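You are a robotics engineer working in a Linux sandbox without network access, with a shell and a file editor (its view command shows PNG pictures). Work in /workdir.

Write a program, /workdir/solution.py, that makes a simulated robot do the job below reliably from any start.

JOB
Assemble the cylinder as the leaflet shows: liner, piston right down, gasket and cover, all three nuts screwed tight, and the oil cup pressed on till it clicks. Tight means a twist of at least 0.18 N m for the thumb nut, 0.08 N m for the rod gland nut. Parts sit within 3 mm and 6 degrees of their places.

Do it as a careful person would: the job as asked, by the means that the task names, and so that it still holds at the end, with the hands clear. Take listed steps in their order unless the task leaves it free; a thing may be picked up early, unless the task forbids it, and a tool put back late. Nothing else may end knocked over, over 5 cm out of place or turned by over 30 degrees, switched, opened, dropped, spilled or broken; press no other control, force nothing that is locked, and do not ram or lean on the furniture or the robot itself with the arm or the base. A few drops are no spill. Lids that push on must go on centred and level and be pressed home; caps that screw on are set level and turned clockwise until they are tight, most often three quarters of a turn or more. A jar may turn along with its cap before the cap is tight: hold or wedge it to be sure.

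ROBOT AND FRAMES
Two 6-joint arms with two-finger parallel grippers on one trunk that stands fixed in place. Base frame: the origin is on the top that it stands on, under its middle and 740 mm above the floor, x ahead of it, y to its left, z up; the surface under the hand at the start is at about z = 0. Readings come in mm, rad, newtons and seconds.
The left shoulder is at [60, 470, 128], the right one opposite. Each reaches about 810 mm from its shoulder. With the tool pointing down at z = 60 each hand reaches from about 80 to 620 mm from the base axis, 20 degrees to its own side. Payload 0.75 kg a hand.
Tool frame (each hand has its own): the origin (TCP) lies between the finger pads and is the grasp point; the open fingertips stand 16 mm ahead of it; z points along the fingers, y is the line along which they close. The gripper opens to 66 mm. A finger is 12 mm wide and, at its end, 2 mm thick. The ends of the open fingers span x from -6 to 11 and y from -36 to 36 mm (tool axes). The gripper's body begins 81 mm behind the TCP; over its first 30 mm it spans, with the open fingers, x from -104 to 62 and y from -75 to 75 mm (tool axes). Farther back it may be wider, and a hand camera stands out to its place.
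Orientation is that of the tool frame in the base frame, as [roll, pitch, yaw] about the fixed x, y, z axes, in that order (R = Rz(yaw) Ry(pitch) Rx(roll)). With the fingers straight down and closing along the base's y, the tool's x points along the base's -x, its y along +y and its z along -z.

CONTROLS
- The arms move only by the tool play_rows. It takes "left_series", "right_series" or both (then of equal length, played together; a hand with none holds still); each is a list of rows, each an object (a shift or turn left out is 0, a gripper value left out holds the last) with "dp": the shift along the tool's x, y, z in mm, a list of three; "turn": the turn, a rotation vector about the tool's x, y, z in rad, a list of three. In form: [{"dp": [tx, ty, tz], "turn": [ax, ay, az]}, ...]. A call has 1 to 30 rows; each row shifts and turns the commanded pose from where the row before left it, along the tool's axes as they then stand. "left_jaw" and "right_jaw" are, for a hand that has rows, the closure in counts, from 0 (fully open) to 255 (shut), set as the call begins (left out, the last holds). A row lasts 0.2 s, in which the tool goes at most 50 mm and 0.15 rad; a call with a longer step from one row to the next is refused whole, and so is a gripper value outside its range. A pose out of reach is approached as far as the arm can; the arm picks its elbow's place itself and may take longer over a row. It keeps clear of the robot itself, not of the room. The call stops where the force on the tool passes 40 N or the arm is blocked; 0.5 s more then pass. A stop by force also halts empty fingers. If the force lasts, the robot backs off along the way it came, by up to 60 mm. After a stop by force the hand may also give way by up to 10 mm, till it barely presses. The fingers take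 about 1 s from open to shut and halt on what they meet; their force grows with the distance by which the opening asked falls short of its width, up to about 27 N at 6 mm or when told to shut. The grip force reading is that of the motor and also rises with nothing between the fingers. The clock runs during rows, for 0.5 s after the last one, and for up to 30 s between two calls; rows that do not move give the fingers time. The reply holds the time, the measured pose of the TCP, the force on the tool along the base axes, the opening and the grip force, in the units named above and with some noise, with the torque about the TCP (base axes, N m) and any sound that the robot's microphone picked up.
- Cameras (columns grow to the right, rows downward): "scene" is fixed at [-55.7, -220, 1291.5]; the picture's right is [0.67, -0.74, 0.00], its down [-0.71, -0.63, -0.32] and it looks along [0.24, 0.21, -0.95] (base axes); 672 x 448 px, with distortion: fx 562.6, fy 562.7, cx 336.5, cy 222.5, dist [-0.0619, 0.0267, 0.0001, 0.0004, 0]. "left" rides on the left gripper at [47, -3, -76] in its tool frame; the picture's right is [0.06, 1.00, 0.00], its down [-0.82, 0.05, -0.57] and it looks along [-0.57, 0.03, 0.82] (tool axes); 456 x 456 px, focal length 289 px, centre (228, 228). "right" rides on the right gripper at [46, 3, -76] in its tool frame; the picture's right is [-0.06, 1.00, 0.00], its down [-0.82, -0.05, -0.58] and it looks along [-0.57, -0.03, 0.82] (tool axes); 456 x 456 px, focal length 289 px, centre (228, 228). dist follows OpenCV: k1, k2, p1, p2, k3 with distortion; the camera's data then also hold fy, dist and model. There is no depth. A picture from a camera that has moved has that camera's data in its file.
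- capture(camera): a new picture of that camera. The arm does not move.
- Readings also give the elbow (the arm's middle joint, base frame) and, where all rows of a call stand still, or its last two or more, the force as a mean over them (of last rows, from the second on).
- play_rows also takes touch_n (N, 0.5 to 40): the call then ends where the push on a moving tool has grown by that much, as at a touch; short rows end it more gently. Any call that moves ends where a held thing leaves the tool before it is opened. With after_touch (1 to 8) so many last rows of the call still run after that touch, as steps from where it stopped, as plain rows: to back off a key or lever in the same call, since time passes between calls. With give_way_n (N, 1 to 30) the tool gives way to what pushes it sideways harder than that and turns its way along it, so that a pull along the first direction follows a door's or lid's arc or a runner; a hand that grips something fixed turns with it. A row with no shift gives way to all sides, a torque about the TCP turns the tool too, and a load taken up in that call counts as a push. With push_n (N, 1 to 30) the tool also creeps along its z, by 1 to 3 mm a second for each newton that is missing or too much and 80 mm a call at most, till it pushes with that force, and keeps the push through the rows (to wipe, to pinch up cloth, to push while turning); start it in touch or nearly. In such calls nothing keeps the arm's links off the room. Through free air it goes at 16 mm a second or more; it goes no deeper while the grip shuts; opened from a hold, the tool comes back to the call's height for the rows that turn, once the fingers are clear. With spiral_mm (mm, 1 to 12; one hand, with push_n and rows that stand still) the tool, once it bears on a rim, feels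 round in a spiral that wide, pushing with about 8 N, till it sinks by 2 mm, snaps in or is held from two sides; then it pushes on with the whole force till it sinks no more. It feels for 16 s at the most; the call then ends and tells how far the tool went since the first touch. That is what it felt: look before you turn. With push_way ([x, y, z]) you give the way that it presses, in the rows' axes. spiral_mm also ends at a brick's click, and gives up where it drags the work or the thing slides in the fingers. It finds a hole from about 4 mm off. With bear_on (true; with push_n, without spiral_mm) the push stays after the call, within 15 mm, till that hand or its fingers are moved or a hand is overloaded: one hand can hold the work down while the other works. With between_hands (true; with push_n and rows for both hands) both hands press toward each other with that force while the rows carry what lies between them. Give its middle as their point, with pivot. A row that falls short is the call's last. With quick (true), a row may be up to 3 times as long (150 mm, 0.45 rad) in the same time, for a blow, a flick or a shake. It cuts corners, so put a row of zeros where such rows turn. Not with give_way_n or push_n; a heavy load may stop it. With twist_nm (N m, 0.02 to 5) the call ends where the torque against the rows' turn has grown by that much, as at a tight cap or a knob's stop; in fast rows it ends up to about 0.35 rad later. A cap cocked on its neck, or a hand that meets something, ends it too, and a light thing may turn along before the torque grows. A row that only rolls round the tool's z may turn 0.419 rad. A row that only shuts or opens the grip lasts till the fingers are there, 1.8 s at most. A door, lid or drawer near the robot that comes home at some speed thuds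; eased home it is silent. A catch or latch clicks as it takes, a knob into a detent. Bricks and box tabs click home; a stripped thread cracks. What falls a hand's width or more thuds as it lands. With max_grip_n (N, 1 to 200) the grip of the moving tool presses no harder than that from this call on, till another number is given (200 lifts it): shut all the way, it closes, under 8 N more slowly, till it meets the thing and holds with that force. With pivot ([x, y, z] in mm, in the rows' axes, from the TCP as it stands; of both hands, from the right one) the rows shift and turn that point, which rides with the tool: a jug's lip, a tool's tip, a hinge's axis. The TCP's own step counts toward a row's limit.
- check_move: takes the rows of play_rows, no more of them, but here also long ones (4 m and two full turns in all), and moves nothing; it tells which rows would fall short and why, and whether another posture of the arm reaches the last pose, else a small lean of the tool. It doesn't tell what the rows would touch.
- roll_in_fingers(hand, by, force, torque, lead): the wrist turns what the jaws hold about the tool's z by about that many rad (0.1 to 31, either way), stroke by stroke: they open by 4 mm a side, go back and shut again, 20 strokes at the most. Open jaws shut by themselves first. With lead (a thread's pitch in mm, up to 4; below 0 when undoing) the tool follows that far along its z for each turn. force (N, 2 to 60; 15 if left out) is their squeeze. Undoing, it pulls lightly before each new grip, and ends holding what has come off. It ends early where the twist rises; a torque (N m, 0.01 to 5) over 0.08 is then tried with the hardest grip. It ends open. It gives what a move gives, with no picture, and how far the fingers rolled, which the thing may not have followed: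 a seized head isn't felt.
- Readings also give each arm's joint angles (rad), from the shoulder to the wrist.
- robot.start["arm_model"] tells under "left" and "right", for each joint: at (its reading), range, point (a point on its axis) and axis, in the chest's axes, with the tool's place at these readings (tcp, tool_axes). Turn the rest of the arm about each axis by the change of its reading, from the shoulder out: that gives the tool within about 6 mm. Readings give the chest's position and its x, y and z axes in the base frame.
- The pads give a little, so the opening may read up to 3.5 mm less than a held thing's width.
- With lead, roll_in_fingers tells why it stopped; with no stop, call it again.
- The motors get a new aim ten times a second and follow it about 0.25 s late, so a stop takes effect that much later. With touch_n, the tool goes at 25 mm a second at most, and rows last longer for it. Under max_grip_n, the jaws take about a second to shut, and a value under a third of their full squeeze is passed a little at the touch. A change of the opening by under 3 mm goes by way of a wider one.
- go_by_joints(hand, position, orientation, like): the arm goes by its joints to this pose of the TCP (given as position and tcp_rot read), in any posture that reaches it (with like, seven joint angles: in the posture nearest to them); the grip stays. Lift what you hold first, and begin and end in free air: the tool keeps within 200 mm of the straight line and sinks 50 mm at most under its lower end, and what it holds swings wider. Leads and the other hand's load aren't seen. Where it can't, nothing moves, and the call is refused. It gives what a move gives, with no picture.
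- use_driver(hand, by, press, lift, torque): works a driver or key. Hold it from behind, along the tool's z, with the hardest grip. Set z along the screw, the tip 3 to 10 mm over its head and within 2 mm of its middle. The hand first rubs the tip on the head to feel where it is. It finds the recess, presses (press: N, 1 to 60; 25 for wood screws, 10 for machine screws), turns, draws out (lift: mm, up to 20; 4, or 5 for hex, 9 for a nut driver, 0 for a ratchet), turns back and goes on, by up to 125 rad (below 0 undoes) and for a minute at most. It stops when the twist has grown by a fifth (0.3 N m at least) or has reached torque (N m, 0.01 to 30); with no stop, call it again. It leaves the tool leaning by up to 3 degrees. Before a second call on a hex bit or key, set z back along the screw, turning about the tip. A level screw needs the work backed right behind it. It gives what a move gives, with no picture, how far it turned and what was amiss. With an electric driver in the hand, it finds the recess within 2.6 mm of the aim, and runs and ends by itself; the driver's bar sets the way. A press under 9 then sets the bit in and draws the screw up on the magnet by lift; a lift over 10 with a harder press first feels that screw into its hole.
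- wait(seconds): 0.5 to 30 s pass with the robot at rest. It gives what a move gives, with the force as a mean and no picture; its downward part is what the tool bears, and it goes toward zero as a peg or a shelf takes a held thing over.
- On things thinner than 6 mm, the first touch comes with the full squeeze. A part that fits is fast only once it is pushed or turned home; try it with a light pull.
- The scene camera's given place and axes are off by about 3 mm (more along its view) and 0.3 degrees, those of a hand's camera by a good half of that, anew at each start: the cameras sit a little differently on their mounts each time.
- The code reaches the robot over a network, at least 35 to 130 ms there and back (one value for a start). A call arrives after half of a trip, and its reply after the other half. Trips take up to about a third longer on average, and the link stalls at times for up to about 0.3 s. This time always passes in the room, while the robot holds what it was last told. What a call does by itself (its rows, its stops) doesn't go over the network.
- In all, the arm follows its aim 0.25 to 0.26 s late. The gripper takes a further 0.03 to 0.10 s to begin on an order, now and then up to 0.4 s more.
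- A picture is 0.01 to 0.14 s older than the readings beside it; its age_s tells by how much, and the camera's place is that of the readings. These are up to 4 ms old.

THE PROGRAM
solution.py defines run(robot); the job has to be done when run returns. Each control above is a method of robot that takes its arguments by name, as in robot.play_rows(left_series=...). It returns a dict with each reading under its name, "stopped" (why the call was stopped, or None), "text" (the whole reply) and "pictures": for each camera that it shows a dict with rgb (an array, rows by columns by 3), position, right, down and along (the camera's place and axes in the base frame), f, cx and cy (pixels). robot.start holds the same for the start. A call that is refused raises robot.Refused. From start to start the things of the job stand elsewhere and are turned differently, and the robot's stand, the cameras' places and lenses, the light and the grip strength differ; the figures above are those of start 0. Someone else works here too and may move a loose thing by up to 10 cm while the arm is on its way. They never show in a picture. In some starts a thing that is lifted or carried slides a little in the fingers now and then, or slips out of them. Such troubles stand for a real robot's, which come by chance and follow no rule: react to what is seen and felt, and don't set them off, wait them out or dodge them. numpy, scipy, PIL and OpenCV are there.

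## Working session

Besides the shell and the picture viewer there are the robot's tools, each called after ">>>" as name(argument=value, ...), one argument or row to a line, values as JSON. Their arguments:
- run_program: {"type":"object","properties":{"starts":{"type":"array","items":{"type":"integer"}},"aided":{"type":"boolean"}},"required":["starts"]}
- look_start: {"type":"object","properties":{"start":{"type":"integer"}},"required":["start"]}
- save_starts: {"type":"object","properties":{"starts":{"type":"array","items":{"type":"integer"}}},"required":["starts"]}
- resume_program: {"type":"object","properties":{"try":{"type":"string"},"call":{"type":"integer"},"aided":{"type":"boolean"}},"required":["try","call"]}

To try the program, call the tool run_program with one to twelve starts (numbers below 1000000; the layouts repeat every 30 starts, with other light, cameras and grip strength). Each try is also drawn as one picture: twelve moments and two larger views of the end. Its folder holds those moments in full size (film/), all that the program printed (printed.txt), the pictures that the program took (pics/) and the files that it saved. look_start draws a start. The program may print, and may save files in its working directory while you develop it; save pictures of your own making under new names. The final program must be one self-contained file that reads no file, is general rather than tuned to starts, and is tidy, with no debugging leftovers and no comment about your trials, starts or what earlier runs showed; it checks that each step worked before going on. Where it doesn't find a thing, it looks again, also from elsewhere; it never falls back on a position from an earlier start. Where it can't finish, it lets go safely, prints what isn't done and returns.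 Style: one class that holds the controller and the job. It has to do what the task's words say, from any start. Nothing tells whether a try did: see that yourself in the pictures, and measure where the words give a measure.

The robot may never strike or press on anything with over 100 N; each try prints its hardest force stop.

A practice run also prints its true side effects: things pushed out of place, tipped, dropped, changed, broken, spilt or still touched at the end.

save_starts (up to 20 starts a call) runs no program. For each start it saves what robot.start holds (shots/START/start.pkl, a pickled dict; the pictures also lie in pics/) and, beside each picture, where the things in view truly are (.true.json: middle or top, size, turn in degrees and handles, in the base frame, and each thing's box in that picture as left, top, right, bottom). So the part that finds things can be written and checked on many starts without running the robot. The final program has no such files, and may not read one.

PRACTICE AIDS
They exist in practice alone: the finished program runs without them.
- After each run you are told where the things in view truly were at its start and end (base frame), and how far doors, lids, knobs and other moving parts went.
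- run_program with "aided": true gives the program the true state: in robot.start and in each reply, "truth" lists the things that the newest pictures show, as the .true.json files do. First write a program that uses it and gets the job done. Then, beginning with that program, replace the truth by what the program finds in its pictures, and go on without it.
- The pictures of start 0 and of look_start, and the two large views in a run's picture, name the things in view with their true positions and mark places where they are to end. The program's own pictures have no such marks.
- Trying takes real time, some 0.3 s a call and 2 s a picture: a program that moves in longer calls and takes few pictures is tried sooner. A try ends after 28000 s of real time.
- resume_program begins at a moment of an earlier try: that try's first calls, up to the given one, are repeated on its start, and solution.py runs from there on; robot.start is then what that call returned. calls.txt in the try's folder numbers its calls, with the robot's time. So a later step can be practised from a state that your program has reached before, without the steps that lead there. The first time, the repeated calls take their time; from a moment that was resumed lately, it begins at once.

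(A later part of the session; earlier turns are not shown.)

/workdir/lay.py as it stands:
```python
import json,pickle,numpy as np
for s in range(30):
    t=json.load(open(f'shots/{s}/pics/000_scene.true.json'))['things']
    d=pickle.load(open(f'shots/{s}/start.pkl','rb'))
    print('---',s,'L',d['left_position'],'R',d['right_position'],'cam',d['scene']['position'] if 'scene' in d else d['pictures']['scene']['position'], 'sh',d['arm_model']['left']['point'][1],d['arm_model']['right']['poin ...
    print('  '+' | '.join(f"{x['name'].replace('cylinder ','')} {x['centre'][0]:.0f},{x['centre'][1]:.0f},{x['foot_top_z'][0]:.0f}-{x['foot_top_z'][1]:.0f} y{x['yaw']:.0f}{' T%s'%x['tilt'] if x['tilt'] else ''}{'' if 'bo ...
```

```bash
cd /workdir && cat kin.py && cat m1.py && cat m5.py && cat m9.py && cat m12.py && cat m13.py
```

```text
from vis0 import *
JI=[0,1,3,4,5,6]
class Arm:
    def __init__(s,start,h):
        m=start['arm_model'][h];s.h=h
        s.at=np.array(m['at'])[JI];s.pt=np.array(m['point'])[JI]+start['chest position'];s.ax=unit(np.array(m['axis'])[JI])
        s.T=T_(np.array(m['tool_axes']).T,np.array(m['tcp'])+start['chest position'])
    def fk(s,q):
        T=np.eye(4);pts=[];axs=[]
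        for i in range(6):
            pts.append(ap(T,s.pt[i]));axs.append(T[:3,:3]@s.ax[i])
            R=rv(s.ax[i]*(q[i]-s.at[i]));T=T@T_(R,s.pt[i]-R@s.pt[i])
        return T@s.T,np.array(pts),np.array(axs)
    def jac(s,q):
        T,p,a=s.fk(q);return np.vstack([np.cross(a,T[:3,3]-p).T,a.T])
def rpose(d,h): return T_(Rot.from_euler('xyz',d[h+'_tcp_rot']).as_matrix(),d[h+'_position'])
def twist(A,B): return np.r_[B[:3,3]-A[:3,3],Rot.from_matrix(B[:3,:3]@A[:3,:3].T).as_rotvec()]
from vis0 import *
import pickle,mont
np.set_printoptions(precision=2,suppress=True,linewidth=170)
PAR=dict(px0=-56,px1=56,py=62,pz=8,bore=19.5,fz=68,ft=8,fR=28,fr=12,fd=40,sd=40,sr=3,sz=87,br=25,footr=30,footz=12,cx0=-56,cy=20,cz=42,nx=-41,nr=4,nz=52,bx=46,by=51,bz=12,bR=5.5)
def casting(p):
    s=Shape()
    s.box(p['px0'],p['px1'],-p['py'],p['py'],0,p['pz'],'plate',16)
    Q,Tn=lozenge(p['fR'],p['fr'],p['fd']);R=np.array([[0,1],[-1,0]])
    s.prism(Q@R,Tn@R,p['fz']-p['ft'],p['fz'],'flange')
    s.ring(p['bore'],p['fz'],n=32,tag='bore',face=1)
    s.cone(p['br'],p['footz'],p['br'],p['fz']-p['ft'],n=8,tag='barrel',rings=(0,0))
    s.cone(p['footr'],p['pz'],p['footr'],p['footz'],n=0,tag='foot',nr=32)
    s.box(p['cx0'],-15,-p['cy'],p['cy'],p['pz'],p['cz'],'chest',6,4)
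    for sg in(-1,1):
        s.cone(p['sr'],p['fz'],p['sr'],p['sz'],(0,sg*p['sd']),n=5,tag='stud',nr=8)
        for sx in(-1,1): s.cone(p['bR'],p['pz'],p['bR'],p['bz'],(sx*p['bx'],sg*p['by']),n=0,tag='bolt',rings=(0,1),nr=12)
    s.cone(p['nr'],p['cz'],p['nr'],p['nz'],(p['nx'],0),n=3,tag='nip',nr=8)
    return s
def caps(run):
    log=pickle.load(open(f'runs/{run}/log.pkl','rb'));last=log[0][1];out=[]
    for e in log:
        if e[0]=='go': last=e[4]
        if e[0]=='cap' and e[1]!='scene':
            v=View(e[3]['pictures'][e[1]]);v.hand=e[1];v.read=last;darkblock(v);out.append(v)
    return out
if __name__=='__main__':
    V=caps('004_start0');s=casting(PAR);W=T_(p=(287,-30,9));ims=[]
    for v in V:
        T=inv(v.T0)@W;T=shift_search(v,s,T);T,q,n,r=fit(v,s,T,(16,10,6,4));v.Tco=T;print(q,n,r)
        ims.append(draw(v,[(s,T)],2,crop=(v.px(ap(T,[0,0,30])),140)))
    pickle.dump([v.Tco for v in V],open('v/T.pkl','wb'))
    mont.mont(ims[:1]+ims[2:4]+ims[5:7]+ims[9:10],'v/m.png',3)
from m4 import *
P.update(px0=-57.7,px1=57.6,py=61.6,pz=9.9,bore=20.55,fz=70.1,ft=7.6,sr=2.65,sz=87.2,br=26.8,footz=14,cx0=-53.2,cy=21.3,cz=47.3,nx=-42.8,nz=56.9,bz=14.9,bt=0,bw=320.2,bx0=-95,bx1=125)
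def info(v,s,T):
    idx,Pp,C,uv,n,off,h,tag=sample(v,s,T,2.5);C=C[idx];n=n[idx]
    g=v.f/C[:,2:]*np.c_[n,-(n*C[:,:2]).sum(1)/C[:,2]];J=np.c_[g,np.cross(C,g)];tg,w=soft(off,h,np.zeros(len(idx)),0.8)
    return J.T@(J*w[:,None])
if __name__=='__main__':
  s=rig(P);D=[]
  for run in('006_start0','006_start9'):
    V,st,W=getviews(run);W[2,3]=9;Ts=pickle.load(open(f'v/{run}.pkl','rb'))
    for v,T in zip(V,Ts):
        T,q,n,r=fit(v,s,T@T_(p=(0,0,-.6)),(3,3,2.5));D.append(dict(run=run,h=v.hand,Tc=W@inv(T),H=info(v,s,T),T0=v.T0,read=v.read,st={k:st[k] for k in('arm_model','chest position')}))
  pickle.dump(D,open('v/D.pkl','wb'))
from m1 import *
from kin import *
from ba import *
Z={'left':np.array([-0.9,-0.27,0.42,2.81,-0.82,1.72,-3.35,1.12,1.3,-0.21,-0.07,-0.01]),'right':np.array([0.6,0.27,-0.01,-2.37,-0.19,-0.2,0.86,1.69,-1.23,0.13,0.26,0])}
def calibrated(run):
    V=caps(run);st=pickle.load(open(f'runs/{run}/log.pkl','rb'))[0][1]
    for v in V:
        h=v.hand;A=Arm(st,h);z=Z[h];q=np.array(v.read[h+'_joint angles'])[JI];Tr=rpose(v.read,h)
        v.T=A.fk(q+np.radians(z[:6]))[0]@inv(A.fk(q)[0])@Tr@T_(rv(np.radians(z[9:12])),z[6:9])@inv(Tr)@v.T0;v.M=inv(Tr)@v.T0
    return V
def gasket(p):
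    s=Shape();s.prism(*lozenge(p['R'],p['r'],40),p['z0'],2,'g');s.ring(p['hr'],2,n=32,tag='hole',face=1)
    for a in(-40,40): s.ring(p['sr'],2,(a,0),10,'sh',1)
    return s
def cover(p):
    s=Shape();s.prism(*lozenge(p['R'],p['r'],40),0,p['t'],'g');s.ring(p['hr'],p['top'],n=12,tag='hole',face=1)
    s.cone(p['br'],p['t'],p['br'],p['bz'],n=3,tag='boss');s.cone(p['tr'],p['bz'],p['tr'],p['top'],n=3,tag='thr',nr=16)
    for a in(-40,40): s.ring(p['sr'],p['t'],(a,0),10,'sh',1)
    return s
def liner(p):
    s=Shape();s.cone(p['R'],0,p['R'],p['h'],n=14,tag='l',nr=36);s.ring(p['hr'],p['h'],n=32,tag='hole',face=1);return s
def piston(p):
    s=Shape();s.cone(p['R'],0,p['R'],p['h'],n=4,tag='head',nr=32);s.cone(p['r'],p['h'],p['r'],p['z1'],n=24,tag='rod',rings=(1,0),nr=10);s.cone(p['r'],p['z1'],p['r2'],p['top'],n=1,tag='tip',rings=(0,1),nr=8);return s
def thumb(p):
    s=Shape();s.cone(p['r'],0,p['r'],p['z'],n=3,tag='stem',rings=(1,0));s.cone(p['R'],p['z'],p['R'],p['top'],n=5,tag='head',nr=32);s.ring(p['hr'],p['top'],n=12,tag='hole',face=1);return s
def gland(p):
    s=Shape();s.cone(p['R'],0,p['R'],p['top'],n=5,tag='head',nr=32);s.ring(p['hr'],p['top'],n=12,tag='hole',face=1);return s
def cup(p):
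    s=Shape();s.cone(p['r'],0,p['r'],p['z1'],n=4,tag='stem',rings=(1,0));s.cone(p['r'],p['z1'],p['R'],p['z2'],n=2,tag='taper',rings=(0,1));s.cone(p['R'],p['z2'],p['R'],p['z3'],n=5,tag='body',rings=(0,0));s.cone(p['R2'],p['z3'],p['R2'],p['z4'],n=0,tag='cap',rings=(0,1));s.cone(p['R2'],p['z4'],3,31,n=2,tag='dome',rings=(0,0));return s
if __name__=='__main__':
  V=calibrated('005_start0');ims=[]
  for name,b,par,pos,yaw,ids in(('gasket',gasket,dict(R=28,r=12,z0=0,hr=16,sr=3.6),(245,215,21),90,[0,1,2,3,4]),
    ('cover',cover,dict(R=28,r=12,t=7,hr=4.5,top=25,br=11,bz=17,tr=8,sr=3.7),(378,234,9),94,[1,3,5,6,7,8,9]),
    ('liner',liner,dict(R=19,h=56,hr=16),(275,88,9),0,[3,4,10,11,12]),
    ('piston',piston,dict(R=15,h=14,r=4,z1=97,r2=2,top=100),(435,108,0),0,[13,14,15,7,19]),
    ('thumb',thumb,dict(r=7,z=11,R=13,top=25,hr=3.4),(264,-235,9),0,[16,17,18,19]),
    ('gland',gland,dict(R=12.5,top=15,hr=4.5),(337,-139,9),0,[18,19,20,21]),
    ('cup',cup,dict(r=6.5,z1=10,R=9.3,z2=15,z3=27,z4=29,R2=10),(429,-202,0),0,[16,17,22,23,24,25])):
    W=T_(rv([0,0,np.radians(yaw)]),pos);vs=[V[i] for i in ids];s=b(par)
    if name=='liner':
        for v in vs: v.block&=cv2.dilate((cv2.erode((v.rgb.max(2)<40).astype(np.uint8),np.ones((15,15)))),np.ones((25,25)))>0
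    Ts=[shift_search(v,s,inv(v.T)@W,5) for v in vs];print(name)
    par,Ts=bundle(vs,Ts,b,par,list(par),Ls=(4,4,3,3,2.5),pose_prior=(0.15,0.001))
    print(np.array([(v.T@T)[:3,3]-pos for v,T in zip(vs,Ts)]).round(1).tolist())
    k={'gasket':2,'cover':4,'liner':4,'piston':0,'thumb':3,'gland':3,'cup':2}[name]
    sc,r={'gasket':(2,110),'cover':(2,110),'liner':(3,73),'piston':(2,110)}.get(name,(5,44))
    ims.append(draw(vs[k],[(b(par),Ts[k])],sc,crop=(vs[k].px(ap(Ts[k],[0,0,50 if name=='piston' else 28 if name=='liner' else 12])),r)))
  ims.append(draw(vs[4],[(b(par),Ts[4])],5,crop=(vs[4].px(ap(Ts[4],[0,0,12])),44)))
  mont.mont(ims,'v/m.png',4)
from m9 import *
from scipy.optimize import least_squares
V=calibrated('005_start0')[-6:-1];M=V[0].M
def fingers(p,g):
    s=Shape()
    for sg in(-1,1):
        y=g/2
        A=np.array([p['ax'],sg*y,16]);B=np.array([p['bx'],sg*y,16]);C=np.array([p['cx'],sg*(y+p['cy']),-40]);E=np.array([p['bx'],sg*(y+p['ey']),16]);D=np.array([p['dx'],sg*(y+p['dy']),-20])
        for a,b,n,t in((A,C,30,'far'),(A,B,12,'tip'),(E,D,24,'near')):
            k=np.linspace(.08,.92,n)[:,None] if t!='tip' else np.linspace(.2,.85,n)[:,None];s.add(a+(b-a)*k,np.tile(unit(b-a),(n,1)),t)
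    return s
def solve(V,Ms,G,P,free,Ls=(8,5,3,2),d=np.zeros(3)):
    P=dict(P)
    for L in Ls:
        obs=[]
        for v,M,g in zip(V,Ms,G):
            v.block[:]=False;idx,Pp,C,uv,n,off,h,tag=sample(v,fingers(P,g),inv(T_(p=d)@M),L);obs.append((idx,uv[idx]+n[idx]*off[:,:1],n[idx],h[:,0]>3,tag[idx]))
        def res(z):
            p={**P,**dict(zip(free,z[3:]))}
            return np.concatenate([((v.px(ap(inv(T_(p=z[:3])@M),np.vstack(fingers(p,g).P)[o[0]]))-o[1])*o[2]).sum(1)*o[3] for v,M,g,o in zip(V,Ms,G,obs)]+[z[:3]/(5 if not free else np.array([.01,5,5]))])
        o=least_squares(res,np.r_[d,[P[k] for k in free]],loss='cauchy',f_scale=.4);d=o.x[:3];P.update(zip(free,o.x[3:]))
    return P,d,np.median(abs(o.fun))
P=dict(ax=-3,bx=7.7,cx=-21,cy=0,ey=1.8,dx=17,dy=14)
P,d,r=solve(V,[M]*5,[v.read['right_finger_gap'] for v in V],P,list(P),d=np.array([0,1.35,0]));print({k:round(float(x),2) for k,x in P.items()},d,r)
out=[]
for s in range(30):
    st=pickle.load(open(f'shots/{s}/start.pkl','rb'));row=[]
    for h in('left','right'):
        v=View(st['pictures'][h]);M=inv(rpose(st,h))@v.T0
        _,d,r=solve([v],[M],[st[h+'_finger_gap']],P,[],Ls=(12,6,3,2));row+=[*d,*(M[:3,3]+d),r,st[h+'_finger_gap']]
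    out.append(row)
out=np.array(out);print(out[[0,9,1,2,3]]);print(out.mean(0));print(out.std(0));print(out.max(0))
from kin import *
import pickle
from scipy.optimize import least_squares
np.set_printoptions(precision=2,suppress=True,linewidth=190)
D=pickle.load(open('v/D.pkl','rb'))
for run in('006_start0','006_start9'):
  for h in('left','right'):
    d=[x for x in D if x['run']==run and x['h']==h];A=Arm(d[0]['st'],h)
    Q=np.array([x['read'][h+'_joint angles'] for x in d])[:,JI];Tr=[rpose(x['read'],h) for x in d]
    F=[A.fk(q) for q in Q]
    def pred(z,i):
        T,p,a=F[i];reach=np.linalg.norm((p[4]-p[1])[:2])/500-1
        dq=z[:6]+np.r_[0,z[15]*reach,z[16]*reach,0,0,0]
        Tt=A.fk(Q[i]+np.radians(dq))[0]@inv(T)@Tr[i]
        Tt=T_(rv(np.radians([z[19],z[20],0])),z[12:15]+z[17]*unit(p[2]-p[1])+z[18]*unit(p[4]-p[2]))@Tt
        return Tt@T_(rv(np.radians(z[9:12])),z[6:9])@inv(Tr[i])@d[i]['T0']
    def res(z,sd,raw=False):
        r=[]
        for i,x in enumerate(d):
            E=inv(pred(z,i))@x['Tc'];e=np.r_[E[:3,3],Rot.from_matrix(E[:3,:3]).as_rotvec()]
            C=np.linalg.inv(x['H'])*4+np.diag([0.2**2]*3+[0.001**2]*3)
            if raw:
                M=inv(Tr[i])@x['T0'];tw=twist(pred(z,i)@inv(M),x['Tc']@inv(M));r.append(np.r_[tw[:3],np.degrees(tw[3:])])
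            else: r.append(np.linalg.solve(np.linalg.cholesky(C),e))
        return np.array(r) if raw else np.r_[np.concatenate(r),z/sd]
    print(run,h)
    for sd in([5]*6+[5]*3+[2,2,.2]+[.01]*9,[5]*6+[5]*3+[2,2,.2]+[3]*3+[.01]*6,[5]*6+[5]*3+[2,2,.2]+[.01]*3+[1,1]+[.01]*4,[5]*6+[5]*3+[2,2,.2]+[3]*3+[1,1,2,2,.3,.3]):
        o=least_squares(res,np.zeros(21),args=(np.array(sd),),loss='soft_l1',f_scale=2);z=o.x;R=res(z,0,True)
        print('  chi',round(np.sqrt((o.fun**2).mean()),2),'off',z[:6],'mount',z[6:12],z[12:],'med',np.median(abs(R),0))
```

View /workdir/start0/pics/000_scene.png

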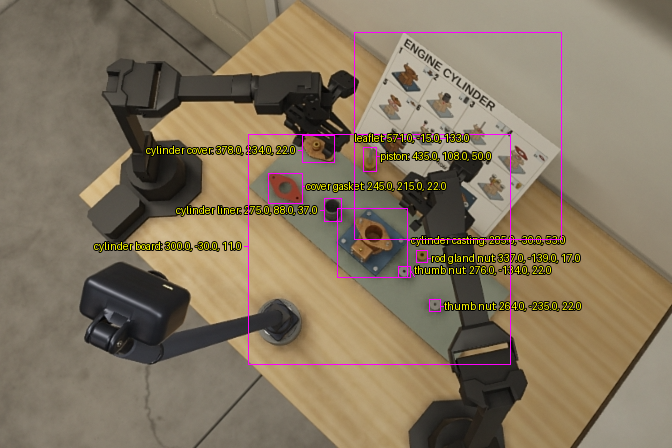

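```bash
cd /workdir && python3 lay.py; tail -30 runs/008_start0/printed.txt; cat m4.py; cat mont.py; cat plot.py; python3 -c "
import pickle
st=pickle.load(open('shots/0/start.pkl','rb'))
print(st.keys()); print(st['arm_model']); print(st['text'][:1500])
"; cat shots/0/pics/*scene.true.json | head -c 2500
```

```text
--- 0 L [311.7, 165.1, 234.3] R [331.4, -119.7, 233.9] cam [ -55.7 -220.  1291.5] sh [60.0, 470.0, 0.0] [60.0, -470.0, 0.0] [-0.1, -0.2, 128.1]
  liner 275,88,9-65 y-18 | piston 435,108,0-100 y26 | cover gasket 245,215,21-23 y-90 | cover 378,234,9-34 y94 | thumb nut 276,-134,9-34 y110 | thumb nut 264,-235,9-34 y104 | rod gland nut 337,-139,9-24 y152 | oil cup 429,-202,0-31 y-124 HID | casting 285,-30,9-96 y-90 | board 300,-30,0-21 y-90 | leaflet 571,-15,0-265 y-90
--- 1 L [344.3, 76.0, 257.5] R [277.5, -219.8, 318.5] cam [-80.3 129.  948.4] sh [60.0, 470.0, 0.0] [60.0, -470.0, 0.0] [0.1, 0.0, 128.0]
  liner 159,39,9-65 y102 | piston 230,55,9-109 y-87 | cover gasket 145,165,21-23 y-90 | cover 316,164,-5-46 y112 T17 | thumb nut 146,-194,9-34 y-109 | thumb nut 113,-272,9-34 y111 | rod gland nut 272,-115,9-24 y85 | oil cup 260,-242,9-40 y158 | leaflet 475,-80,0-265 y-90 | casting 185,-80,9-96 y-90 | board 200,-80,0-21 y-90
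--- 2 L [308.0, 172.6, 266.8] R [339.3, -97.3, 233.3] cam [ 86.  -83.5 950.6] sh [60.0, 470.0, 0.0] [60.0, -470.0, 0.0] [0.1, 0.0, 128.0]
  liner 290,155,9-65 y-88 | piston 393,154,9-109 y49 | cover gasket 295,265,21-23 y-90 | cover 445,242,9-34 y-14 | thumb nut 319,-124,9-34 y131 | thumb nut 295,-243,9-34 y165 | rod gland nut 492,-108,0-15 y-105 HID | oil cup 346,-227,9-40 y57 | casting 335,20,9-96 y-90 | board 350,20,0-21 y-90 | leaflet 625,20,0-265 y-90
--- 3 L [332.9, 115.5, 234.2] R [334.0, -112.6, 233.4] cam [-307.4 -509.9  586.4] sh [60.0, 470.0, 0.0] [60.0, -470.0, 0.0] [-0.1, -0.0, 128.0]
  liner 250,122,9-65 y109 | piston 388,4,0-100 y151 | cover gasket 195,215,21-23 y-90 | cover 349,215,9-34 y-72 | thumb nut 207,-129,9-34 y17 | thumb nut 194,-241,9-34 y165 | rod gland nut 386,-198,0-15 y-134 | oil cup 355,-254,9-40 y125 | casting 235,-30,9-96 y-90 | leaflet 525,-30,0-265 y-90 | board 250,-30,0-21 y-90
--- 4 L [321.8, 144.2, 281.9] R [269.3, -102.7, 285.5] cam [  42.3 -190.9  962.2] sh [60.0, 470.0, 0.0] [60.0, -470.0, 0.0] [0.0, -0.2, 128.1]
  liner 240,105,9-65 y-88 | piston 427,105,0-100 y-20 | cover gasket 245,215,21-23 y-90 | cover 345,215,9-34 y-92 | thumb nut 295,-170,9-34 y-56 | thumb nut 256,-274,9-34 y-110 | rod gland nut 435,-216,0-15 y2 | oil cup 333,-323,9-40 y86 | casting 285,-30,9-96 y-90 | board 300,-30,0-21 y-90 | leaflet 565,0,0-265 y-90
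--- 5 L [324.9, 399.8, 343.8] R [395.7, -470.7, 203.5] cam [-104.9  -63.7 1115.8] sh [60.0, 470.0, 0.0] [60.0, -470.0, 0.0] [0.1, -0.1, 127.9]
  liner 206,183,9-65 y31 | piston 327,176,0-100 y175 | cover gasket 145,315,21-23 y-90 | cover 286,309,9-34 y141 | thumb nut 154,-78,9-34 y-95 | thumb nut 201,-186,9-34 y117 | rod gland nut 247,-33,9-24 y144 | oil cup 268,-94,9-40 y146 | leaflet 464,90,0-265 y-88
--- 6 L [343.3, 79.4, 233.4] R [332.3, -253.3, 256.2] cam [  70.7 -129.8  999.5] sh [60.0, 470.0, 0.0] [60.0, -470.0, 0.0] [0.1, -0.0, 128.0]
  liner 279,70,9-65 y-52 | piston 424,53,9-109 y-128 | cover gasket 295,165,21-23 y-90 | cover 417,216,9-34 y176 | thumb nut 282,-225,9-34 y-48 | thumb nut 315,-329,9-34 y-140 | rod gland nut 433,-205,9-24 y-155 | oil cup 435,-332,9-40 y-50 | casting 335,-80,9-96 y-90 | board 350,-80,0-21 y-90 | leaflet 598,-64,0-265 y-96
--- 7 L [339.2, 409.1, 302.8] R [395.6, -469.5, 203.3] cam [ -92.5  122.  1111.2] sh [60.0, 470.0, 0.0] [60.0, -470.0, 0.0] [0.1, -0.1, 127.9]
  liner 158,222,9-65 y137 | piston 288,162,9-109 y38 | cover gasket 145,315,21-23 y-90 | cover 272,335,9-34 y63 | thumb nut 191,-77,9-34 y-115 | thumb nut 210,-206,9-34 y157 | rod gland nut 318,-44,-2-28 y153 T31 | oil cup 255,-161,9-40 y6 | leaflet 458,94,0-265 y-89
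--- 8 L [273.3, 92.5, 286.7] R [322.9, -142.8, 234.7] cam [-130.4  281.9 1272.8] sh [60.0, 470.0, 0.0] [60.0, -470.0, 0.0] [-0.0, 0.0, 128.0]
  liner 232,72,9-65 y22 | piston 395,104,9-109 y-33 HID | cover gasket 245,215,21-23 y-90 | cover 364,232,9-34 y-92 | thumb nut 301,-172,9-34 y97 | thumb nut 258,-315,9-34 y-2 | rod gland nut 375,-173,9-24 y93 | oil cup 386,-238,9-40 y-84 | casting 285,-30,9-96 y-90 | board 300,-30,0-21 y-90 | leaflet 544,48,0-265 y-89
--- 9 L [322.0, 142.9, 234.0] R [329.8, -124.7, 234.2] cam [ -13. -103.  984.] sh [60.0, 470.0, 0.0] [60.0, -470.0, 0.0] [-0.0, -0.0, 128.2]
  liner 190,105,9-65 y-88 | piston 392,84,0-100 y-125 | cover gasket 195,215,21-23 y-90 | cover 344,295,-2-44 y57 T11 | thumb nut 190,-165,9-34 y-90 | thumb nut 225,-227,9-34 y152 | rod gland nut 394,-17,0-15 y-143 | oil cup 317,-256,9-40 y101 | casting 235,-30,9-96 y-90 | board 250,-30,0-21 y-90 | leaflet 525,-15,0-265 y-90
--- 10 L [297.5, 191.4, 278.2] R [287.6, -20.9, 233.2] cam [-89.   -5.3 983. ] sh [60.0, 470.0, 0.0] [60.0, -470.0, 0.0] [-0.0, -0.2, 128.2]
  liner 140,155,9-65 y-88 | piston 255,159,9-109 y41 | cover gasket 145,265,21-23 y-90 | cover 327,312,-1-39 y11 T8 | thumb nut 171,-98,9-34 y-108 | thumb nut 151,-212,9-34 y76 | rod gland nut 321,-105,-2-26 y-38 T25 | oil cup 344,-168,-4-37 y143 T149 | leaflet 460,-58,0-265 y-93 | casting 185,20,9-96 y-90 | board 200,20,0-21 y-90
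--- 11 L [339.3, 95.1, 233.7] R [318.2, -152.6, 234.3] cam [-285.9 -699.9 1490.4] sh [60.0, 470.0, 0.0] [60.0, -470.0, 0.0] [0.1, -0.0, 127.8]
  liner 338,82,9-65 y35 | piston 411,108,9-109 y-110 | cover gasket 295,215,21-23 y-90 | cover 454,279,9-34 y7 | thumb nut 270,-156,9-34 y83 | thumb nut 310,-265,9-34 y0 HID | rod gland nut 361,-185,9-24 y41 HID | oil cup 377,-272,9-40 y-42 | casting 335,-30,9-96 y-90 | board 350,-30,0-21 y-90 | leaflet 620,-86,0-265 y-92
--- 12 L [279.9, 215.6, 324.6] R [350.1, -45.6, 233.3] cam [-117.1  -19.3  930.9] sh [60.0, 470.0, 0.0] [60.0, -470.0, 0.0] [-0.1, 0.1, 127.9]
  liner 216,113,9-65 y-89 | piston 336,90,9-109 y21 | cover gasket 195,265,21-23 y-90 | cover 290,306,9-34 y-105 | thumb nut 190,-115,9-34 y-90 | thumb nut 216,-164,9-34 y158 | rod gland nut 296,-81,9-24 y-105 | oil cup 312,-159,9-40 y-52 | casting 235,20,9-96 y-90 | board 250,20,0-21 y-90 | leaflet 491,121,0-265 y-86
--- 13 L [329.0, 127.3, 233.8] R [326.0, -133.4, 260.7] cam [-80.5 -92.9 957.9] sh [60.0, 470.0, 0.0] [60.0, -470.0, 0.0] [-0.0, -0.1, 128.0]
  liner 229,72,9-65 y3 | piston 334,73,9-109 y-138 | cover gasket 245,215,21-23 y-90 | cover 372,240,9-34 y-133 | thumb nut 242,-184,9-34 y136 | thumb nut 252,-323,9-34 y-115 | rod gland nut 366,-187,9-24 y25 | oil cup 297,-265,9-40 y149 | casting 285,-30,9-96 y-90 | board 300,-30,0-21 y-90 | leaflet 563,-30,0-265 y-91
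--- 14 L [327.2, 316.4, 311.3] R [395.5, -469.7, 203.7] cam [-176.6  183.6 1095.9] sh [60.0, 470.0, 0.0] [60.0, -470.0, 0.0] [-0.1, 0.1, 128.1]
  liner 149,165,9-65 y177 | piston 267,207,9-109 y-144 | cover gasket 145,315,21-23 y-90 | cover 248,383,9-34 y-42 | thumb nut 130,-51,9-34 y31 | thumb nut 168,-112,9-34 y-70 | rod gland nut 297,-80,9-24 y79 | oil cup 200,-157,9-40 y169 | leaflet 455,115,0-265 y-96 | casting 185,70,9-96 y-90 | board 200,70,0-21 y-90
--- 15 L [326.1, 133.4, 234.2] R [336.6, -107.0, 233.5] cam [ -43.7 -157.6  944.5] sh [60.0, 470.0, 0.0] [60.0, -470.0, 0.0] [0.1, 0.2, 128.0]
  liner 190,105,9-65 y-88 | piston 387,188,0-100 y88 | cover gasket 195,215,21-23 y-90 | cover 287,183,9-34 y84 | thumb nut 206,-134,9-34 y13 | thumb nut 191,-292,9-34 y-50 | rod gland nut 256,-152,9-24 y-70 | oil cup 265,-203,9-40 y83 | casting 235,-30,9-96 y-90 | leaflet 521,-25,0-265 y-91 | board 250,-30,0-21 y-90
--- 16 L [309.4, 170.0, 265.2] R [348.8, -51.7, 233.0] cam [-133.1 -350.4  828.5] sh [60.0, 470.0, 0.0] [60.0, -470.0, 0.0] [-0.3, -0.1, 127.9]
  liner 213,121,9-65 y47 | piston 312,128,9-109 y74 | cover gasket 195,265,21-23 y-90 | cover 287,326,9-34 y-82 | thumb nut 212,-86,9-34 y-76 | thumb nut 231,-158,9-34 y49 | rod gland nut 325,-115,9-24 y130 | oil cup 381,-155,-5-24 y-95 T88 HID | leaflet 505,32,0-265 y-93 | casting 235,20,9-96 y-90 | board 250,20,0-21 y-90
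--- 17 L [328.6, 128.1, 234.4] R [336.0, -107.0, 234.1] cam [-106.4  -75.2  975.4] sh [60.0, 470.0, 0.0] [60.0, -470.0, 0.0] [0.2, -0.2, 128.0]
  liner 151,97,9-65 y-71 | piston 336,70,0-100 y-9 | cover gasket 145,215,21-23 y-90 | cover 265,288,9-34 y-113 | thumb nut 187,-164,9-34 y28 | thumb nut 165,-276,9-34 y-21 | rod gland nut 289,-113,9-24 y90 | oil cup 287,-249,9-40 y-46 | leaflet 471,49,0-265 y-88 | casting 185,-30,9-96 y-90 | board 200,-30,0-21 y-90
--- 18 L [311.0, 167.0, 234.4] R [333.5, -113.3, 234.0] cam [-10.2 -33.2 990.3] sh [60.0, 470.0, 0.0] [60.0, -470.0, 0.0] [-0.1, -0.1, 127.8]
  liner 225,93,9-65 y22 | piston 330,76,9-109 y-143 | cover gasket 195,215,21-23 y-90 | cover 346,275,9-34 y-170 | thumb nut 190,-165,9-34 y-90 | thumb nut 200,-273,9-34 y69 | rod gland nut 326,-121,9-24 y-14 | oil cup 243,-230,9-40 y-113 | leaflet 489,-51,0-265 y-94 | casting 235,-30,9-96 y-90 | board 250,-30,0-21 y-90
--- 19 L [300.1, 291.8, 294.0] R [395.8, -470.3, 203.4] cam [-411.  -699.8 1128.2] sh [60.0, 470.0, 0.0] [60.0, -470.0, 0.0] [0.3, 0.1, 128.1]
  liner 243,184,9-65 y47 | piston 320,195,9-109 y153 | cover gasket 195,315,21-23 y-90 | cover 284,339,9-34 y-102 | thumb nut 190,-65,9-34 y-90 | thumb nut 234,-92,9-34 y162 | rod gland nut 334,-9,9-24 y171 | oil cup 305,-132,9-40 y146 | leaflet 501,150,0-265 y-94 | casting 235,70,9-96 y-90 | board 250,70,0-21 y-90
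--- 20 L [332.1, 118.8, 268.4] R [308.0, -172.1, 233.9] cam [-175.5 -603.   612. ] sh [60.0, 470.0, 0.0] [60.0, -470.0, 0.0] [-0.1, -0.1, 127.9]
  liner 172,109,9-65 y-28 | piston 290,67,9-109 y82 | cover gasket 145,215,21-23 y-90 | cover 306,198,9-34 y-50 | thumb nut 132,-202,9-34 y-75 | thumb nut 201,-240,9-34 y13 | rod gland nut 335,-148,0-15 y121 | oil cup 281,-246,9-40 y-114 | leaflet 475,-30,0-265 y-90 | casting 185,-30,9-96 y-90 | board 200,-30,0-21 y-90
--- 21 L [308.6, 172.3, 277.3] R [284.2, -49.4, 258.3] cam [-266.1 -562.7  312.8] sh [60.0, 470.0, 0.0] [60.0, -470.0, 0.0] [0.1, -0.2, 128.1]
  liner 225,148,9-65 y-121 | piston 416,91,-6-81 y-109 T59 | cover gasket 195,265,21-23 y-90 | cover 382,302,-2-39 y40 T8 | thumb nut 237,-115,9-34 y38 | thumb nut 263,-200,9-34 y36 | rod gland nut 330,-97,9-24 y51 | oil cup 388,-46,0-31 y-3 | casting 235,20,9-96 y-90 | board 250,20,0-21 y-90 | leaflet 525,20,0-265 y-90
--- 22 L [325.4, 136.6, 234.4] R [329.0, -128.6, 233.9] cam [-329.1 -561.3  348.3] sh [60.0, 470.0, 0.0] [60.0, -470.0, 0.0] [-0.1, -0.0, 127.9]
  liner 190,105,9-65 y-88 | piston 410,114,-5-86 y141 T54 | cover gasket 195,215,21-23 y-90 | cover 295,215,9-34 y-92 | thumb nut 206,-168,9-34 y-63 | thumb nut 241,-243,9-34 y-152 | rod gland nut 356,-136,9-24 y44 | oil cup 300,-233,9-40 y44 | casting 235,-30,9-96 y-90 | board 250,-30,0-21 y-90 | leaflet 511,-2,0-265 y-91
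--- 23 L [287.7, 15.7, 232.8] R [362.7, -267.5, 264.0] cam [ -28.9  -73.8 1005.6] sh [60.0, 470.0, 0.0] [60.0, -470.0, 0.0] [0.1, -0.0, 127.9]
  liner 204,56,9-65 y179 | piston 341,48,0-100 y6 | cover gasket 145,165,21-23 y-90 | cover 322,184,-2-40 y-79 T14 | thumb nut 202,-193,9-34 y39 | thumb nut 200,-365,9-34 y-102 | rod gland nut 269,-242,9-24 y148 | oil cup 334,-286,-3-22 y83 T88 | casting 185,-80,9-96 y-90 | leaflet 475,-80,0-265 y-90 | board 200,-80,0-21 y-90
--- 24 L [303.0, 288.7, 330.7] R [288.7, -15.1, 233.2] cam [-312.  -425.7  677.1] sh [60.0, 470.0, 0.0] [60.0, -470.0, 0.0] [0.1, -0.0, 128.0]
  liner 138,174,9-65 y-109 | piston 303,209,9-109 y-112 | cover gasket 145,315,21-23 y-90 | cover 245,370,9-34 y168 | thumb nut 179,-74,9-34 y47 | thumb nut 203,-150,9-34 y-58 | rod gland nut 323,-61,-1-24 y172 T23 | oil cup 344,-146,-3-36 y-15 T149 | leaflet 457,58,0-265 y-91 | casting 185,70,9-96 y-90 | board 200,70,0-21 y-90
--- 25 L [361.3, 393.9, 235.4] R [350.4, -43.7, 232.7] cam [-31.1 154.4 966.2] sh [60.0, 470.0, 0.0] [60.0, -470.0, 0.0] [-0.1, 0.2, 128.0]
  liner 240,205,9-65 y-88 | piston 364,193,9-109 y-42 | cover gasket 245,315,21-23 y-90 | cover 402,335,9-34 y-155 | thumb nut 224,-89,9-34 y-142 | thumb nut 280,-206,9-34 y-49 | rod gland nut 407,-29,9-24 y154 | oil cup 302,-126,9-40 y-180 | casting 285,70,9-96 y-90 | board 300,70,0-21 y-90 | leaflet 566,61,0-265 y-90
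--- 26 L [319.8, 149.2, 234.6] R [311.9, -165.3, 261.6] cam [-18.4  54.8 991.6] sh [60.0, 470.0, 0.0] [60.0, -470.0, 0.0] [0.1, 0.1, 128.0]
  liner 140,105,9-65 y-88 | piston 286,49,9-109 y-173 | cover gasket 145,215,21-23 y-90 | cover 281,221,9-34 y1 | thumb nut 117,-129,9-34 y-176 | thumb nut 153,-206,9-34 y-167 | rod gland nut 183,-153,9-24 y33 | oil cup 193,-200,9-40 y-172 | leaflet 457,-62,0-265 y-95 | casting 185,-30,9-96 y-90 | board 200,-30,0-21 y-90
--- 27 L [349.4, 298.6, 271.0] R [395.4, -470.2, 203.4] cam [-223.5 -651.2  772.6] sh [60.0, 470.0, 0.0] [60.0, -470.0, 0.0] [0.1, -0.1, 128.0]
  liner 213,184,9-65 y-9 | piston 334,200,9-109 y121 | cover gasket 195,315,21-23 y-90 | cover 333,293,9-34 y-124 | thumb nut 235,-26,9-34 y169 | thumb nut 201,-169,9-34 y-78 | rod gland nut 328,-93,9-24 y179 | oil cup 295,-221,9-40 y-131 | leaflet 505,119,0-265 y-92 | casting 235,70,9-96 y-90 | board 250,70,0-21 y-90
--- 28 L [278.0, 218.7, 327.5] R [289.0, -12.5, 232.9] cam [-19.5 -15.2 967.1] sh [60.0, 470.0, 0.0] [60.0, -470.0, 0.0] [-0.0, -0.1, 128.1]
  liner 205,205,9-65 y152 | piston 413,152,-6-78 y-107 T62 | cover gasket 195,315,21-23 y-90 | cover 378,296,-1-37 y82 T12 | thumb nut 220,-41,9-34 y-178 | thumb nut 180,-179,9-34 y-19 | rod gland nut 359,-106,9-24 y-30 | oil cup 241,-199,9-40 y95 | casting 235,70,9-96 y-90 | board 250,70,0-21 y-90 | leaflet 525,70,0-265 y-90
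--- 29 L [336.7, 103.6, 233.7] R [331.3, -121.1, 234.1] cam [-114.3   98.4  956.9] sh [60.0, 470.0, 0.0] [60.0, -470.0, 0.0] [0.1, 0.1, 128.0]
  liner 189,116,9-65 y-122 | piston 299,122,9-109 y-81 | cover gasket 145,215,21-23 y-90 | cover 306,224,9-34 y9 | thumb nut 164,-170,9-34 y169 | thumb nut 193,-324,9-34 y32 | rod gland nut 275,-134,9-24 y115 | oil cup 280,-196,9-40 y-24 | leaflet 475,-30,0-265 y-90 | casting 185,-30,9-96 y-90 | board 200,-30,0-21 y-90
rel -4 {} right t 114.6 cmd [ 330. -300.   10.] err [ 0.   1.  15.9] rot [ 0.78 -0.23  0.32] F [-1.6, -0.8, -3.2] M [0.1, -0.25, 0.05] gap 0.2 0.1 
    None ['stops so far: 1, the hardest at 46 N']
rel -4 {} right t 115.8 cmd [ 330. -300.   10.] err [-1.   0.5 17.3] rot [0.61 0.12 0.32] F [0.5, 1.1, -5.7] M [0.11, -0.28, 0.01] gap 0.2 0.0 
    None ['stops so far: 1, the hardest at 46 N']
rel -4 {} right t 116.9 cmd [ 330. -300.   10.] err [-0.4  1.1 22. ] rot [0.72 0.   0.32] F [1.9, 1.3, -6.1] M [0.15, -0.23, 0.08] gap 0.2 0.1 
    None ['stops so far: 1, the hardest at 46 N']
rel -4 {} right t 118.1 cmd [ 330. -300.   10.] err [-1.1  0.4 25.8] rot [0.61 0.12 0.32] F [1.5, 1.4, -6.4] M [0.14, -0.24, 0.01] gap 0.2 0.1 
    None ['stops so far: 1, the hardest at 46 N']
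rel -4 {} right t 119.3 cmd [ 330. -300.   10.] err [-0.7  0.8 29.5] rot [0.61 0.12 0.32] F [2.0, 1.4, -5.4] M [0.08, -0.2, -0.03] gap 0.2 0.2 
    None ['stops so far: 1, the hardest at 46 N']
rel -4 {} right t 120.5 cmd [ 330. -300.   10.] err [-1.1  0.8 33.4] rot [0.61 0.12 0.32] F [1.8, 1.4, -5.1] M [0.09, -0.09, 0.03] gap 0.2 0.0 
    None ['stops so far: 1, the hardest at 46 N']
rel 0 {'push_n': 5} right t 123.5 cmd [ 330. -300.   10.] err [ 3.8  3.6 18.1] rot [ 1.3  -1.09  0.22] F [1.0, 0.8, 4.3] M [-0.17, 0.24, 0.02] gap 0.2 0.1 
    None ['stops so far: 1, the hardest at 46 N']
rel 0 {'push_n': 10} right t 126.4 cmd [ 330. -300.   10.] err [ 3.7  3.5 15.6] rot [ 1.53 -1.31  0.22] F [-3.0, -0.4, 10.3] M [0.08, -0.06, 0.05] gap 0.2 0.2 
    None ['stops so far: 1, the hardest at 46 N']
rel 0 {} right t 127.6 cmd [ 330. -300.   10.] err [ 3.7  3.5 15.7] rot [ 1.53 -1.31  0.22] F [-2.7, -0.7, 9.5] M [0.0, 0.03, 0.04] gap 0.2 0.1 
    None ['stops so far: 1, the hardest at 46 N']
rel -5 {} right t 128.8 cmd [ 330. -300.   10.] err [ 2.   2.6 15.7] rot [ 1.12 -0.8   0.21] F [-0.1, -0.1, -2.5] M [0.14, -0.25, 0.03] gap 0.2 0.0 
    None ['stops so far: 1, the hardest at 46 N']
rel -5 {} right t 130.0 cmd [ 330. -300.   10.] err [-0.9  0.8 15.9] rot [0.61 0.12 0.32] F [1.0, 0.8, -6.9] M [0.14, -0.28, 0.04] gap 0.2 0.0 
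    None ['stops so far: 1, the hardest at 46 N']
rel -20 {} right t 131.1 cmd [ 330. -300.   10.] err [-1.7  0.4 35.6] rot [0.61 0.12 0.32] F [1.4, 0.7, -6.6] M [0.13, -0.23, -0.03] gap 0.2 0.1 
    None ['stops so far: 1, the hardest at 46 N']
rel 40 {'touch_n': 8} right t 133.6 cmd [ 330. -300.   10.] err [ 3.7  3.6 15.8] rot [ 1.41 -1.2   0.34] F [0.2, -0.5, 0.1] M [0.11, -0.24, 0.0] gap 0.2 0.0 stopped in row 9 (right hand): the force on the tool changed by as much as was asked; the commanded pose now lies on the row's line, as far along as the tool got
    stopped in row 9 (right hand): the force on the tool changed by as much as was asked; the commanded pose now lies on the row's line, as far along as the tool got ['stops so far: 1, the hardest at 46 N', "stopped in row 9 (right hand): the force on the tool changed by as much as was asked; the commanded pose now lies on the row's line, as far along as the tool got"]
rel 0 {} right t 134.8 cmd [ 330. -300.   10.] err [ 3.7  3.6 15.8] rot [ 1.41 -1.08  0.33] F [2.4, 1.3, -1.5] M [0.07, -0.22, 0.03] gap 0.3 0.2 
    None ['stops so far: 1, the hardest at 46 N']
rel -30 {} right t 136.3 cmd [ 330. -300.   10.] err [-0.6  0.6 40.1] rot [0.49 0.   0.32] F [1.0, 0.1, -6.0] M [0.21, -0.21, -0.07] gap 0.2 0.1 
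    None ['stops so far: 1, the hardest at 46 N']
from m1 import *
from kin import *
from ba import *
P=dict(px0=-57.7,px1=57.7,py=61.5,pz=8.9,bore=20.66,fz=69.5,ft=7.5,fR=28,fr=12,fd=40,sd=40,sr=2.7,sz=86.7,br=27,footr=33,footz=13.4,cx0=-52.8,cy=21.5,cz=46.5,nx=-42.5,nr=3.4,nz=55.9,bx=46,by=50,bz=14.2,bR=4.95,bx0=-95,bx1=125,bw=320,bt=-0.4)
def rig(p):
    s=casting(p);s.box(p['bx0'],p['bx1'],-p['bw'],p['bw'],-9.4,p['bt'],'board',40,rings=(0,1));return s
def getviews(run):
    V=caps(run);st=pickle.load(open(f'runs/{run}/log.pkl','rb'))[0][1]
    c=[t for t in st['truth'] if t['name']=='cylinder casting'][0]['centre'];W=T_(p=(c[0],c[1],9.4))
    return V,st,W
if __name__=='__main__':
  s=rig(P);sc=casting(P);allV=[];allT=[]
  for run in('006_start0','006_start9'):
    V,st,W=getviews(run);Ts=[]
    for v in V:
        T=inv(v.T0)@W;T=shift_search(v,sc,T,40);T,q,n,r=fit(v,sc,T,(10,6),prior=(5,0.05));T,q,n,r=fit(v,s,T,(8,5,3,3));Ts.append(T)
        if q<0.7: print(run,len(Ts),q,n,r)
    pickle.dump(Ts,open(f'v/{run}.pkl','wb'));allV+=V[::3];allT+=Ts[::3]
  P2,Ts=bundle(allV,allT,rig,P,[k for k in P if k not in('fd','fr','fz')],Ls=(4,3,3,2.5))
import cv2,numpy as np,sys,glob,os
def mont(files,out,cols=4,scale=1,flip=True,label=True):
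    ims=[]
    for f in files:
        im=cv2.imread(f) if isinstance(f,str) else f
        if isinstance(f,str) and flip and 'scene' not in f and 'film' not in f: im=im[::-1,::-1]
        im=cv2.resize(im,None,fx=scale,fy=scale,interpolation=cv2.INTER_CUBIC if scale>1 else cv2.INTER_AREA)
        if label and isinstance(f,str): cv2.putText(im,os.path.basename(f)[:-4],(3,14),0,0.5,(0,255,255),1)
        ims.append(im)
    h=max(i.shape[0] for i in ims);w=max(i.shape[1] for i in ims)
    rows=(len(ims)+cols-1)//cols
    M=np.zeros((rows*h,cols*w,3),np.uint8)
    for k,i in enumerate(ims): M[k//cols*h:k//cols*h+i.shape[0],k%cols*w:k%cols*w+i.shape[1]]=i
    cv2.imwrite(out,M)
if __name__=='__main__':
    mont(sys.argv[3:],'v/m.png',int(sys.argv[1]),float(sys.argv[2]))
import cv2,numpy as np
COL=[(200,0,0),(0,0,220),(0,150,0),(0,140,220),(160,0,160),(0,0,0)]
def plot(series,title='',size=(400,260),xl=None,yl=None):
    im=np.full((size[1],size[0],3),255,np.uint8)
    X=np.concatenate([np.asarray(s[0],float) for s in series]);Y=np.concatenate([np.asarray(s[1],float) for s in series])
    xl=xl or (X.min(),X.max()+1e-9);yl=yl or (Y.min(),Y.max()+1e-9)
    f=lambda x,y:(int(40+(x-xl[0])/(xl[1]-xl[0])*(size[0]-50)),int(size[1]-20-(y-yl[0])/(yl[1]-yl[0])*(size[1]-40)))
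    for t in np.linspace(0,1,5):
        x=xl[0]+t*(xl[1]-xl[0]);y=yl[0]+t*(yl[1]-yl[0])
        cv2.line(im,f(x,yl[0]),f(x,yl[1]),(220,)*3);cv2.line(im,f(xl[0],y),f(xl[1],y),(220,)*3)
        cv2.putText(im,f'{x:.3g}',(f(x,0)[0]-12,size[1]-5),0,.35,(0,0,0));cv2.putText(im,f'{y:.3g}',(1,f(0,y)[1]+4),0,.35,(0,0,0))
    for k,s in enumerate(series):
        pts=[f(a,b) for a,b in zip(s[0],s[1])]
        for i,p in enumerate(pts):
            cv2.circle(im,p,2,COL[k%6],-1)
            if i and len(s)<3: cv2.line(im,pts[i-1],p,COL[k%6],1,cv2.LINE_AA)
    cv2.putText(im,title,(45,13),0,.45,(0,0,0));return im
dict_keys(['stopped', 'text', 'time', 'left_position', 'left_tcp_rot', 'left_force', 'left_moment', 'left_finger_gap', 'left_gripper_force', 'left_joint angles', 'left_elbow', 'right_position', 'right_tcp_rot', 'right_force', 'right_moment', 'right_finger_gap', 'right_gripper_force', 'right_joint angles', 'right_elbow', 'chest position', 'chest axes', 'pictures', 'arm_model'])
{'left': {'at': [0.88087, 0.13474, 0.0, 1.38038, 0.00122, 1.64305, 0.87616], 'range': [[-3.05433, 3.05433], [-1.81514, 1.22173], [0.0, 0.0], [0.03491, 3.10669], [-3.05433, 3.05433], [-1.8326, 2.19911], [-3.05433, 3.05433]], 'point': [[60.0, 470.0, -48.0], [60.0, 470.0, 0.0], [60.0, 470.0, 0.0], [123.2, 393.4, 289.3], [250.3, 239.4, 300.5], [313.9, 162.4, 306.0], [312.7, 163.7, 201.3]], 'axis': [[0.0, 0.0, -1.0], [0.7712, 0.6365, 0.0], [0.0, 0.0, 0.0], [0.7712, 0.6365, 0.0], [-0.6356, 0.77, -0.0557], [0.7713, 0.6365, -0.0013], [0.0115, -0.012, 0.9999]], 'slides': [False, False, False, False, False, False, False], 'tcp': [311.6, 164.8, 106.3], 'tool_axes': [[-0.9999, 0.0038, 0.0108], [0.004, 0.9999, 0.012], [-0.0107, 0.012, -0.9999]]}, 'right': {'at': [0.91176, 0.31189, 0.0, 1.13028, -0.00017, 1.71461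, 0.9053], 'range': [[-3.05433, 3.05433], [-1.81514, 1.22173], [0.0, 0.0], [0.03491, 3.10669], [-3.05433, 3.05433], [-1.8326, 2.19911], [-3.05433, 3.05433]], 'point': [[60.0, -470.0, -48.0], [60.0, -470.0, 0.0], [60.0, -470.0, 0.0], [151.1, -352.4, 267.3], [272.5, -195.6, 292.9], [333.3, -117.2, 305.8], [332.3, -118.5, 201.0]], 'axis': [[0.0, 0.0, 1.0], [-0.7906, 0.6123, 0.0], [0.0, 0.0, 0.0], [-0.7906, 0.6123, 0.0], [0.6073, 0.7841, 0.1282], [-0.7906, 0.6123, -0.0002], [-0.0092, -0.0122, -0.9999]], 'slides': [False, False, False, False, False, False, False], 'tcp': [331.5, -119.6, 106.0], 'tool_axes': [[-0.9999, -0.0057, 0.0085], [-0.0058, 0.9999, -0.0122], [-0.0084, -0.0122, -0.9999]]}}
time: 0.0
left_position: [311.7, 165.1, 234.3]
left_tcp_rot: [3.129, -0.01, 3.138]
left_force: [-0.7, 0.0, -1.8]
left_moment: [0.03, 0.01, -0.02]
left_finger_gap: 66.1
left_gripper_force: 0.1
left_joint angles: [0.881, 0.134, 0.0, 1.381, 0.002, 1.642, 0.876]
left_elbow: [121.8, 394.3, 417.3]
right_position: [331.4, -119.7, 233.9]
right_tcp_rot: [-3.129, -0.009, -3.136]
right_force: [-0.9, 0.1, 0.8]
right_moment: [-0.05, 0.02, 0.02]
right_finger_gap: 66.0
right_gripper_force: 0.1
right_joint angles: [0.911, 0.312, 0.0, 1.131, 0.0, 1.714, 0.906]
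right_elbow: [152.7, -352.3, 397.3]
chest position: [-0.1, -0.2, 128.1]
chest axes: [[1.0, 0.0004, 0.0], [-0.0004, 1.0, 0.0], [0.0, 0.0, 1.0]]
{"time_s": 0.0, "things": [{"name": "cylinder liner", "centre": [275.0, 88.0, 37.0], "size": [38.0, 38.0, 56.0], "yaw": -18.0, "tilt": 0, "foot_top_z": [9.0, 65.0], "box": [324, 198, 341, 221]}, {"name": "piston", "centre": [435.0, 108.0, 50.0], "size": [30.0, 30.0, 100.0], "yaw": 26.0, "tilt": 0, "foot_top_z": [0.0, 100.0], "box": [363, 147, 376, 171]}, {"name": "cover gasket", "centre": [245.0, 215.0, 22.0], "size": [104.0, 56.0, 2.0], "yaw": -90.0, "tilt": 0, "foot_top_z": [21.0, 23.0], "box": [268, 173, 302, 203]}, {"name": "cylinder cover", "centre": [378.0, 234.0, 22.0], "size": [104.0, 56.0, 25.0], "yaw": 94.0, "tilt": 0, "foot_top_z": [9.0, 34.0], "box": [302, 135, 334, 162]}, {"name": "thumb nut", "centre": [276.0, -134.0, 22.0], "size": [26.0, 26.0, 25.0], "yaw": 110.0, "tilt": 0, "foot_top_z": [9.0, 34.0], "box": [398, 266, 410, 277]}, {"name": "thumb nut", "centre": [264.0, -235.0, 22.0], "size": [26.0, 26.0, 25.0], "yaw": 104.0, "tilt": 0, "foot_top_z": [9.0, 34.0], "box": [429, 299, 440, 311]}, {"name": "rod gland nut", "centre": [337.0, -139.0, 17.0], "size": [25.0, 25.0, 15.0], "yaw": 152.0, "tilt": 0, "foot_top_z": [9.0, 24.0], "box": [416, 250, 427, 262]}, {"name": "oil cup", "centre": [429.0, -202.0, 16.0], "size": [20.0, 20.0, 31.0], "yaw": -124.0, "tilt": 0, "foot_top_z": [0.0, 31.0]}, {"name": "cylinder casting", "centre": [285.0, -30.0, 53.0], "size": [124.0, 116.0, 87.0], "yaw": -90.0, "tilt": 0, "foot_top_z": [9.0, 96.0], "box": [337, 208, 407, 277]}, {"name": "cylinder board", "centre": [300.0, -30.0, 11.0], "size": [640.0, 220.0, 21.0], "yaw": -90.0, "tilt": 0, "foot_top_z": [0.0, 21.0], "box": [248, 134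, 510, 364]}, {"name": "leaflet", "centre": [571.0, -15.0, 133.0], "size": [420.0, 193.0, 265.0], "yaw": -90.0, "tilt": 0, "foot_top_z": [0.0, 265.0], "box": [354, 32, 561, 239]}]}
```

```bash
cd /workdir && ls runs/004_start0/pics | head -40; ls runs/005_start0/pics | wc -l; python3 mont.py 3 1 runs/005_start0/pics/00[1-9]_left.png
```

```text
000_left.json
000_left.png
000_right.json
000_right.png
000_scene.json
000_scene.png
002_scene.json
002_scene.png
007_right.json
007_right.png
010_right.json
010_right.png
012_right.json
012_right.png
014_right.json
014_right.png
017_right.json
017_right.png
019_right.json
019_right.png
021_right.json
021_right.png
024_right.json
024_right.png
026_right.json
026_right.png
029_right.json
029_right.png
031_right.json
031_right.png
032_scene.json
032_scene.png
70
```

```bash
cd /workdir && ls runs/005_start0/pics/*.png | tr '\n' ' '; python3 mont.py 4 0.8 $(ls runs/005_start0/pics/*.png | grep -v scene | awk 'NR%3==0' | head -12)
```

```text
runs/005_start0/pics/000_left.png runs/005_start0/pics/000_right.png runs/005_start0/pics/000_scene.png runs/005_start0/pics/003_left.png runs/005_start0/pics/006_left.png runs/005_start0/pics/008_left.png runs/005_start0/pics/011_left.png runs/005_start0/pics/013_left.png runs/005_start0/pics/015_left.png runs/005_start0/pics/018_left.png runs/005_start0/pics/020_left.png runs/005_start0/pics/022_left.png runs/005_start0/pics/025_left.png runs/005_start0/pics/028_left.png runs/005_start0/pics/031_left.png runs/005_start0/pics/033_left.png runs/005_start0/pics/036_left.png runs/005_start0/pics/038_left.png runs/005_start0/pics/041_left.png runs/005_start0/pics/044_right.png runs/005_start0/pics/047_right.png runs/005_start0/pics/049_right.png runs/005_start0/pics/052_right.png runs/005_start0/pics/054_right.png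 runs/005_start0/pics/056_right.png runs/005_start0/pics/059_right.png runs/005_start0/pics/061_right.png runs/005_start0/pics/064_right.png runs/005_start0/pics/066_right.png runs/005_start0/pics/070_right.png runs/005_start0/pics/072_right.png runs/005_start0/pics/074_right.png runs/005_start0/pics/077_right.png runs/005_start0/pics/079_right.png runs/005_start0/pics/081_right.png 
```

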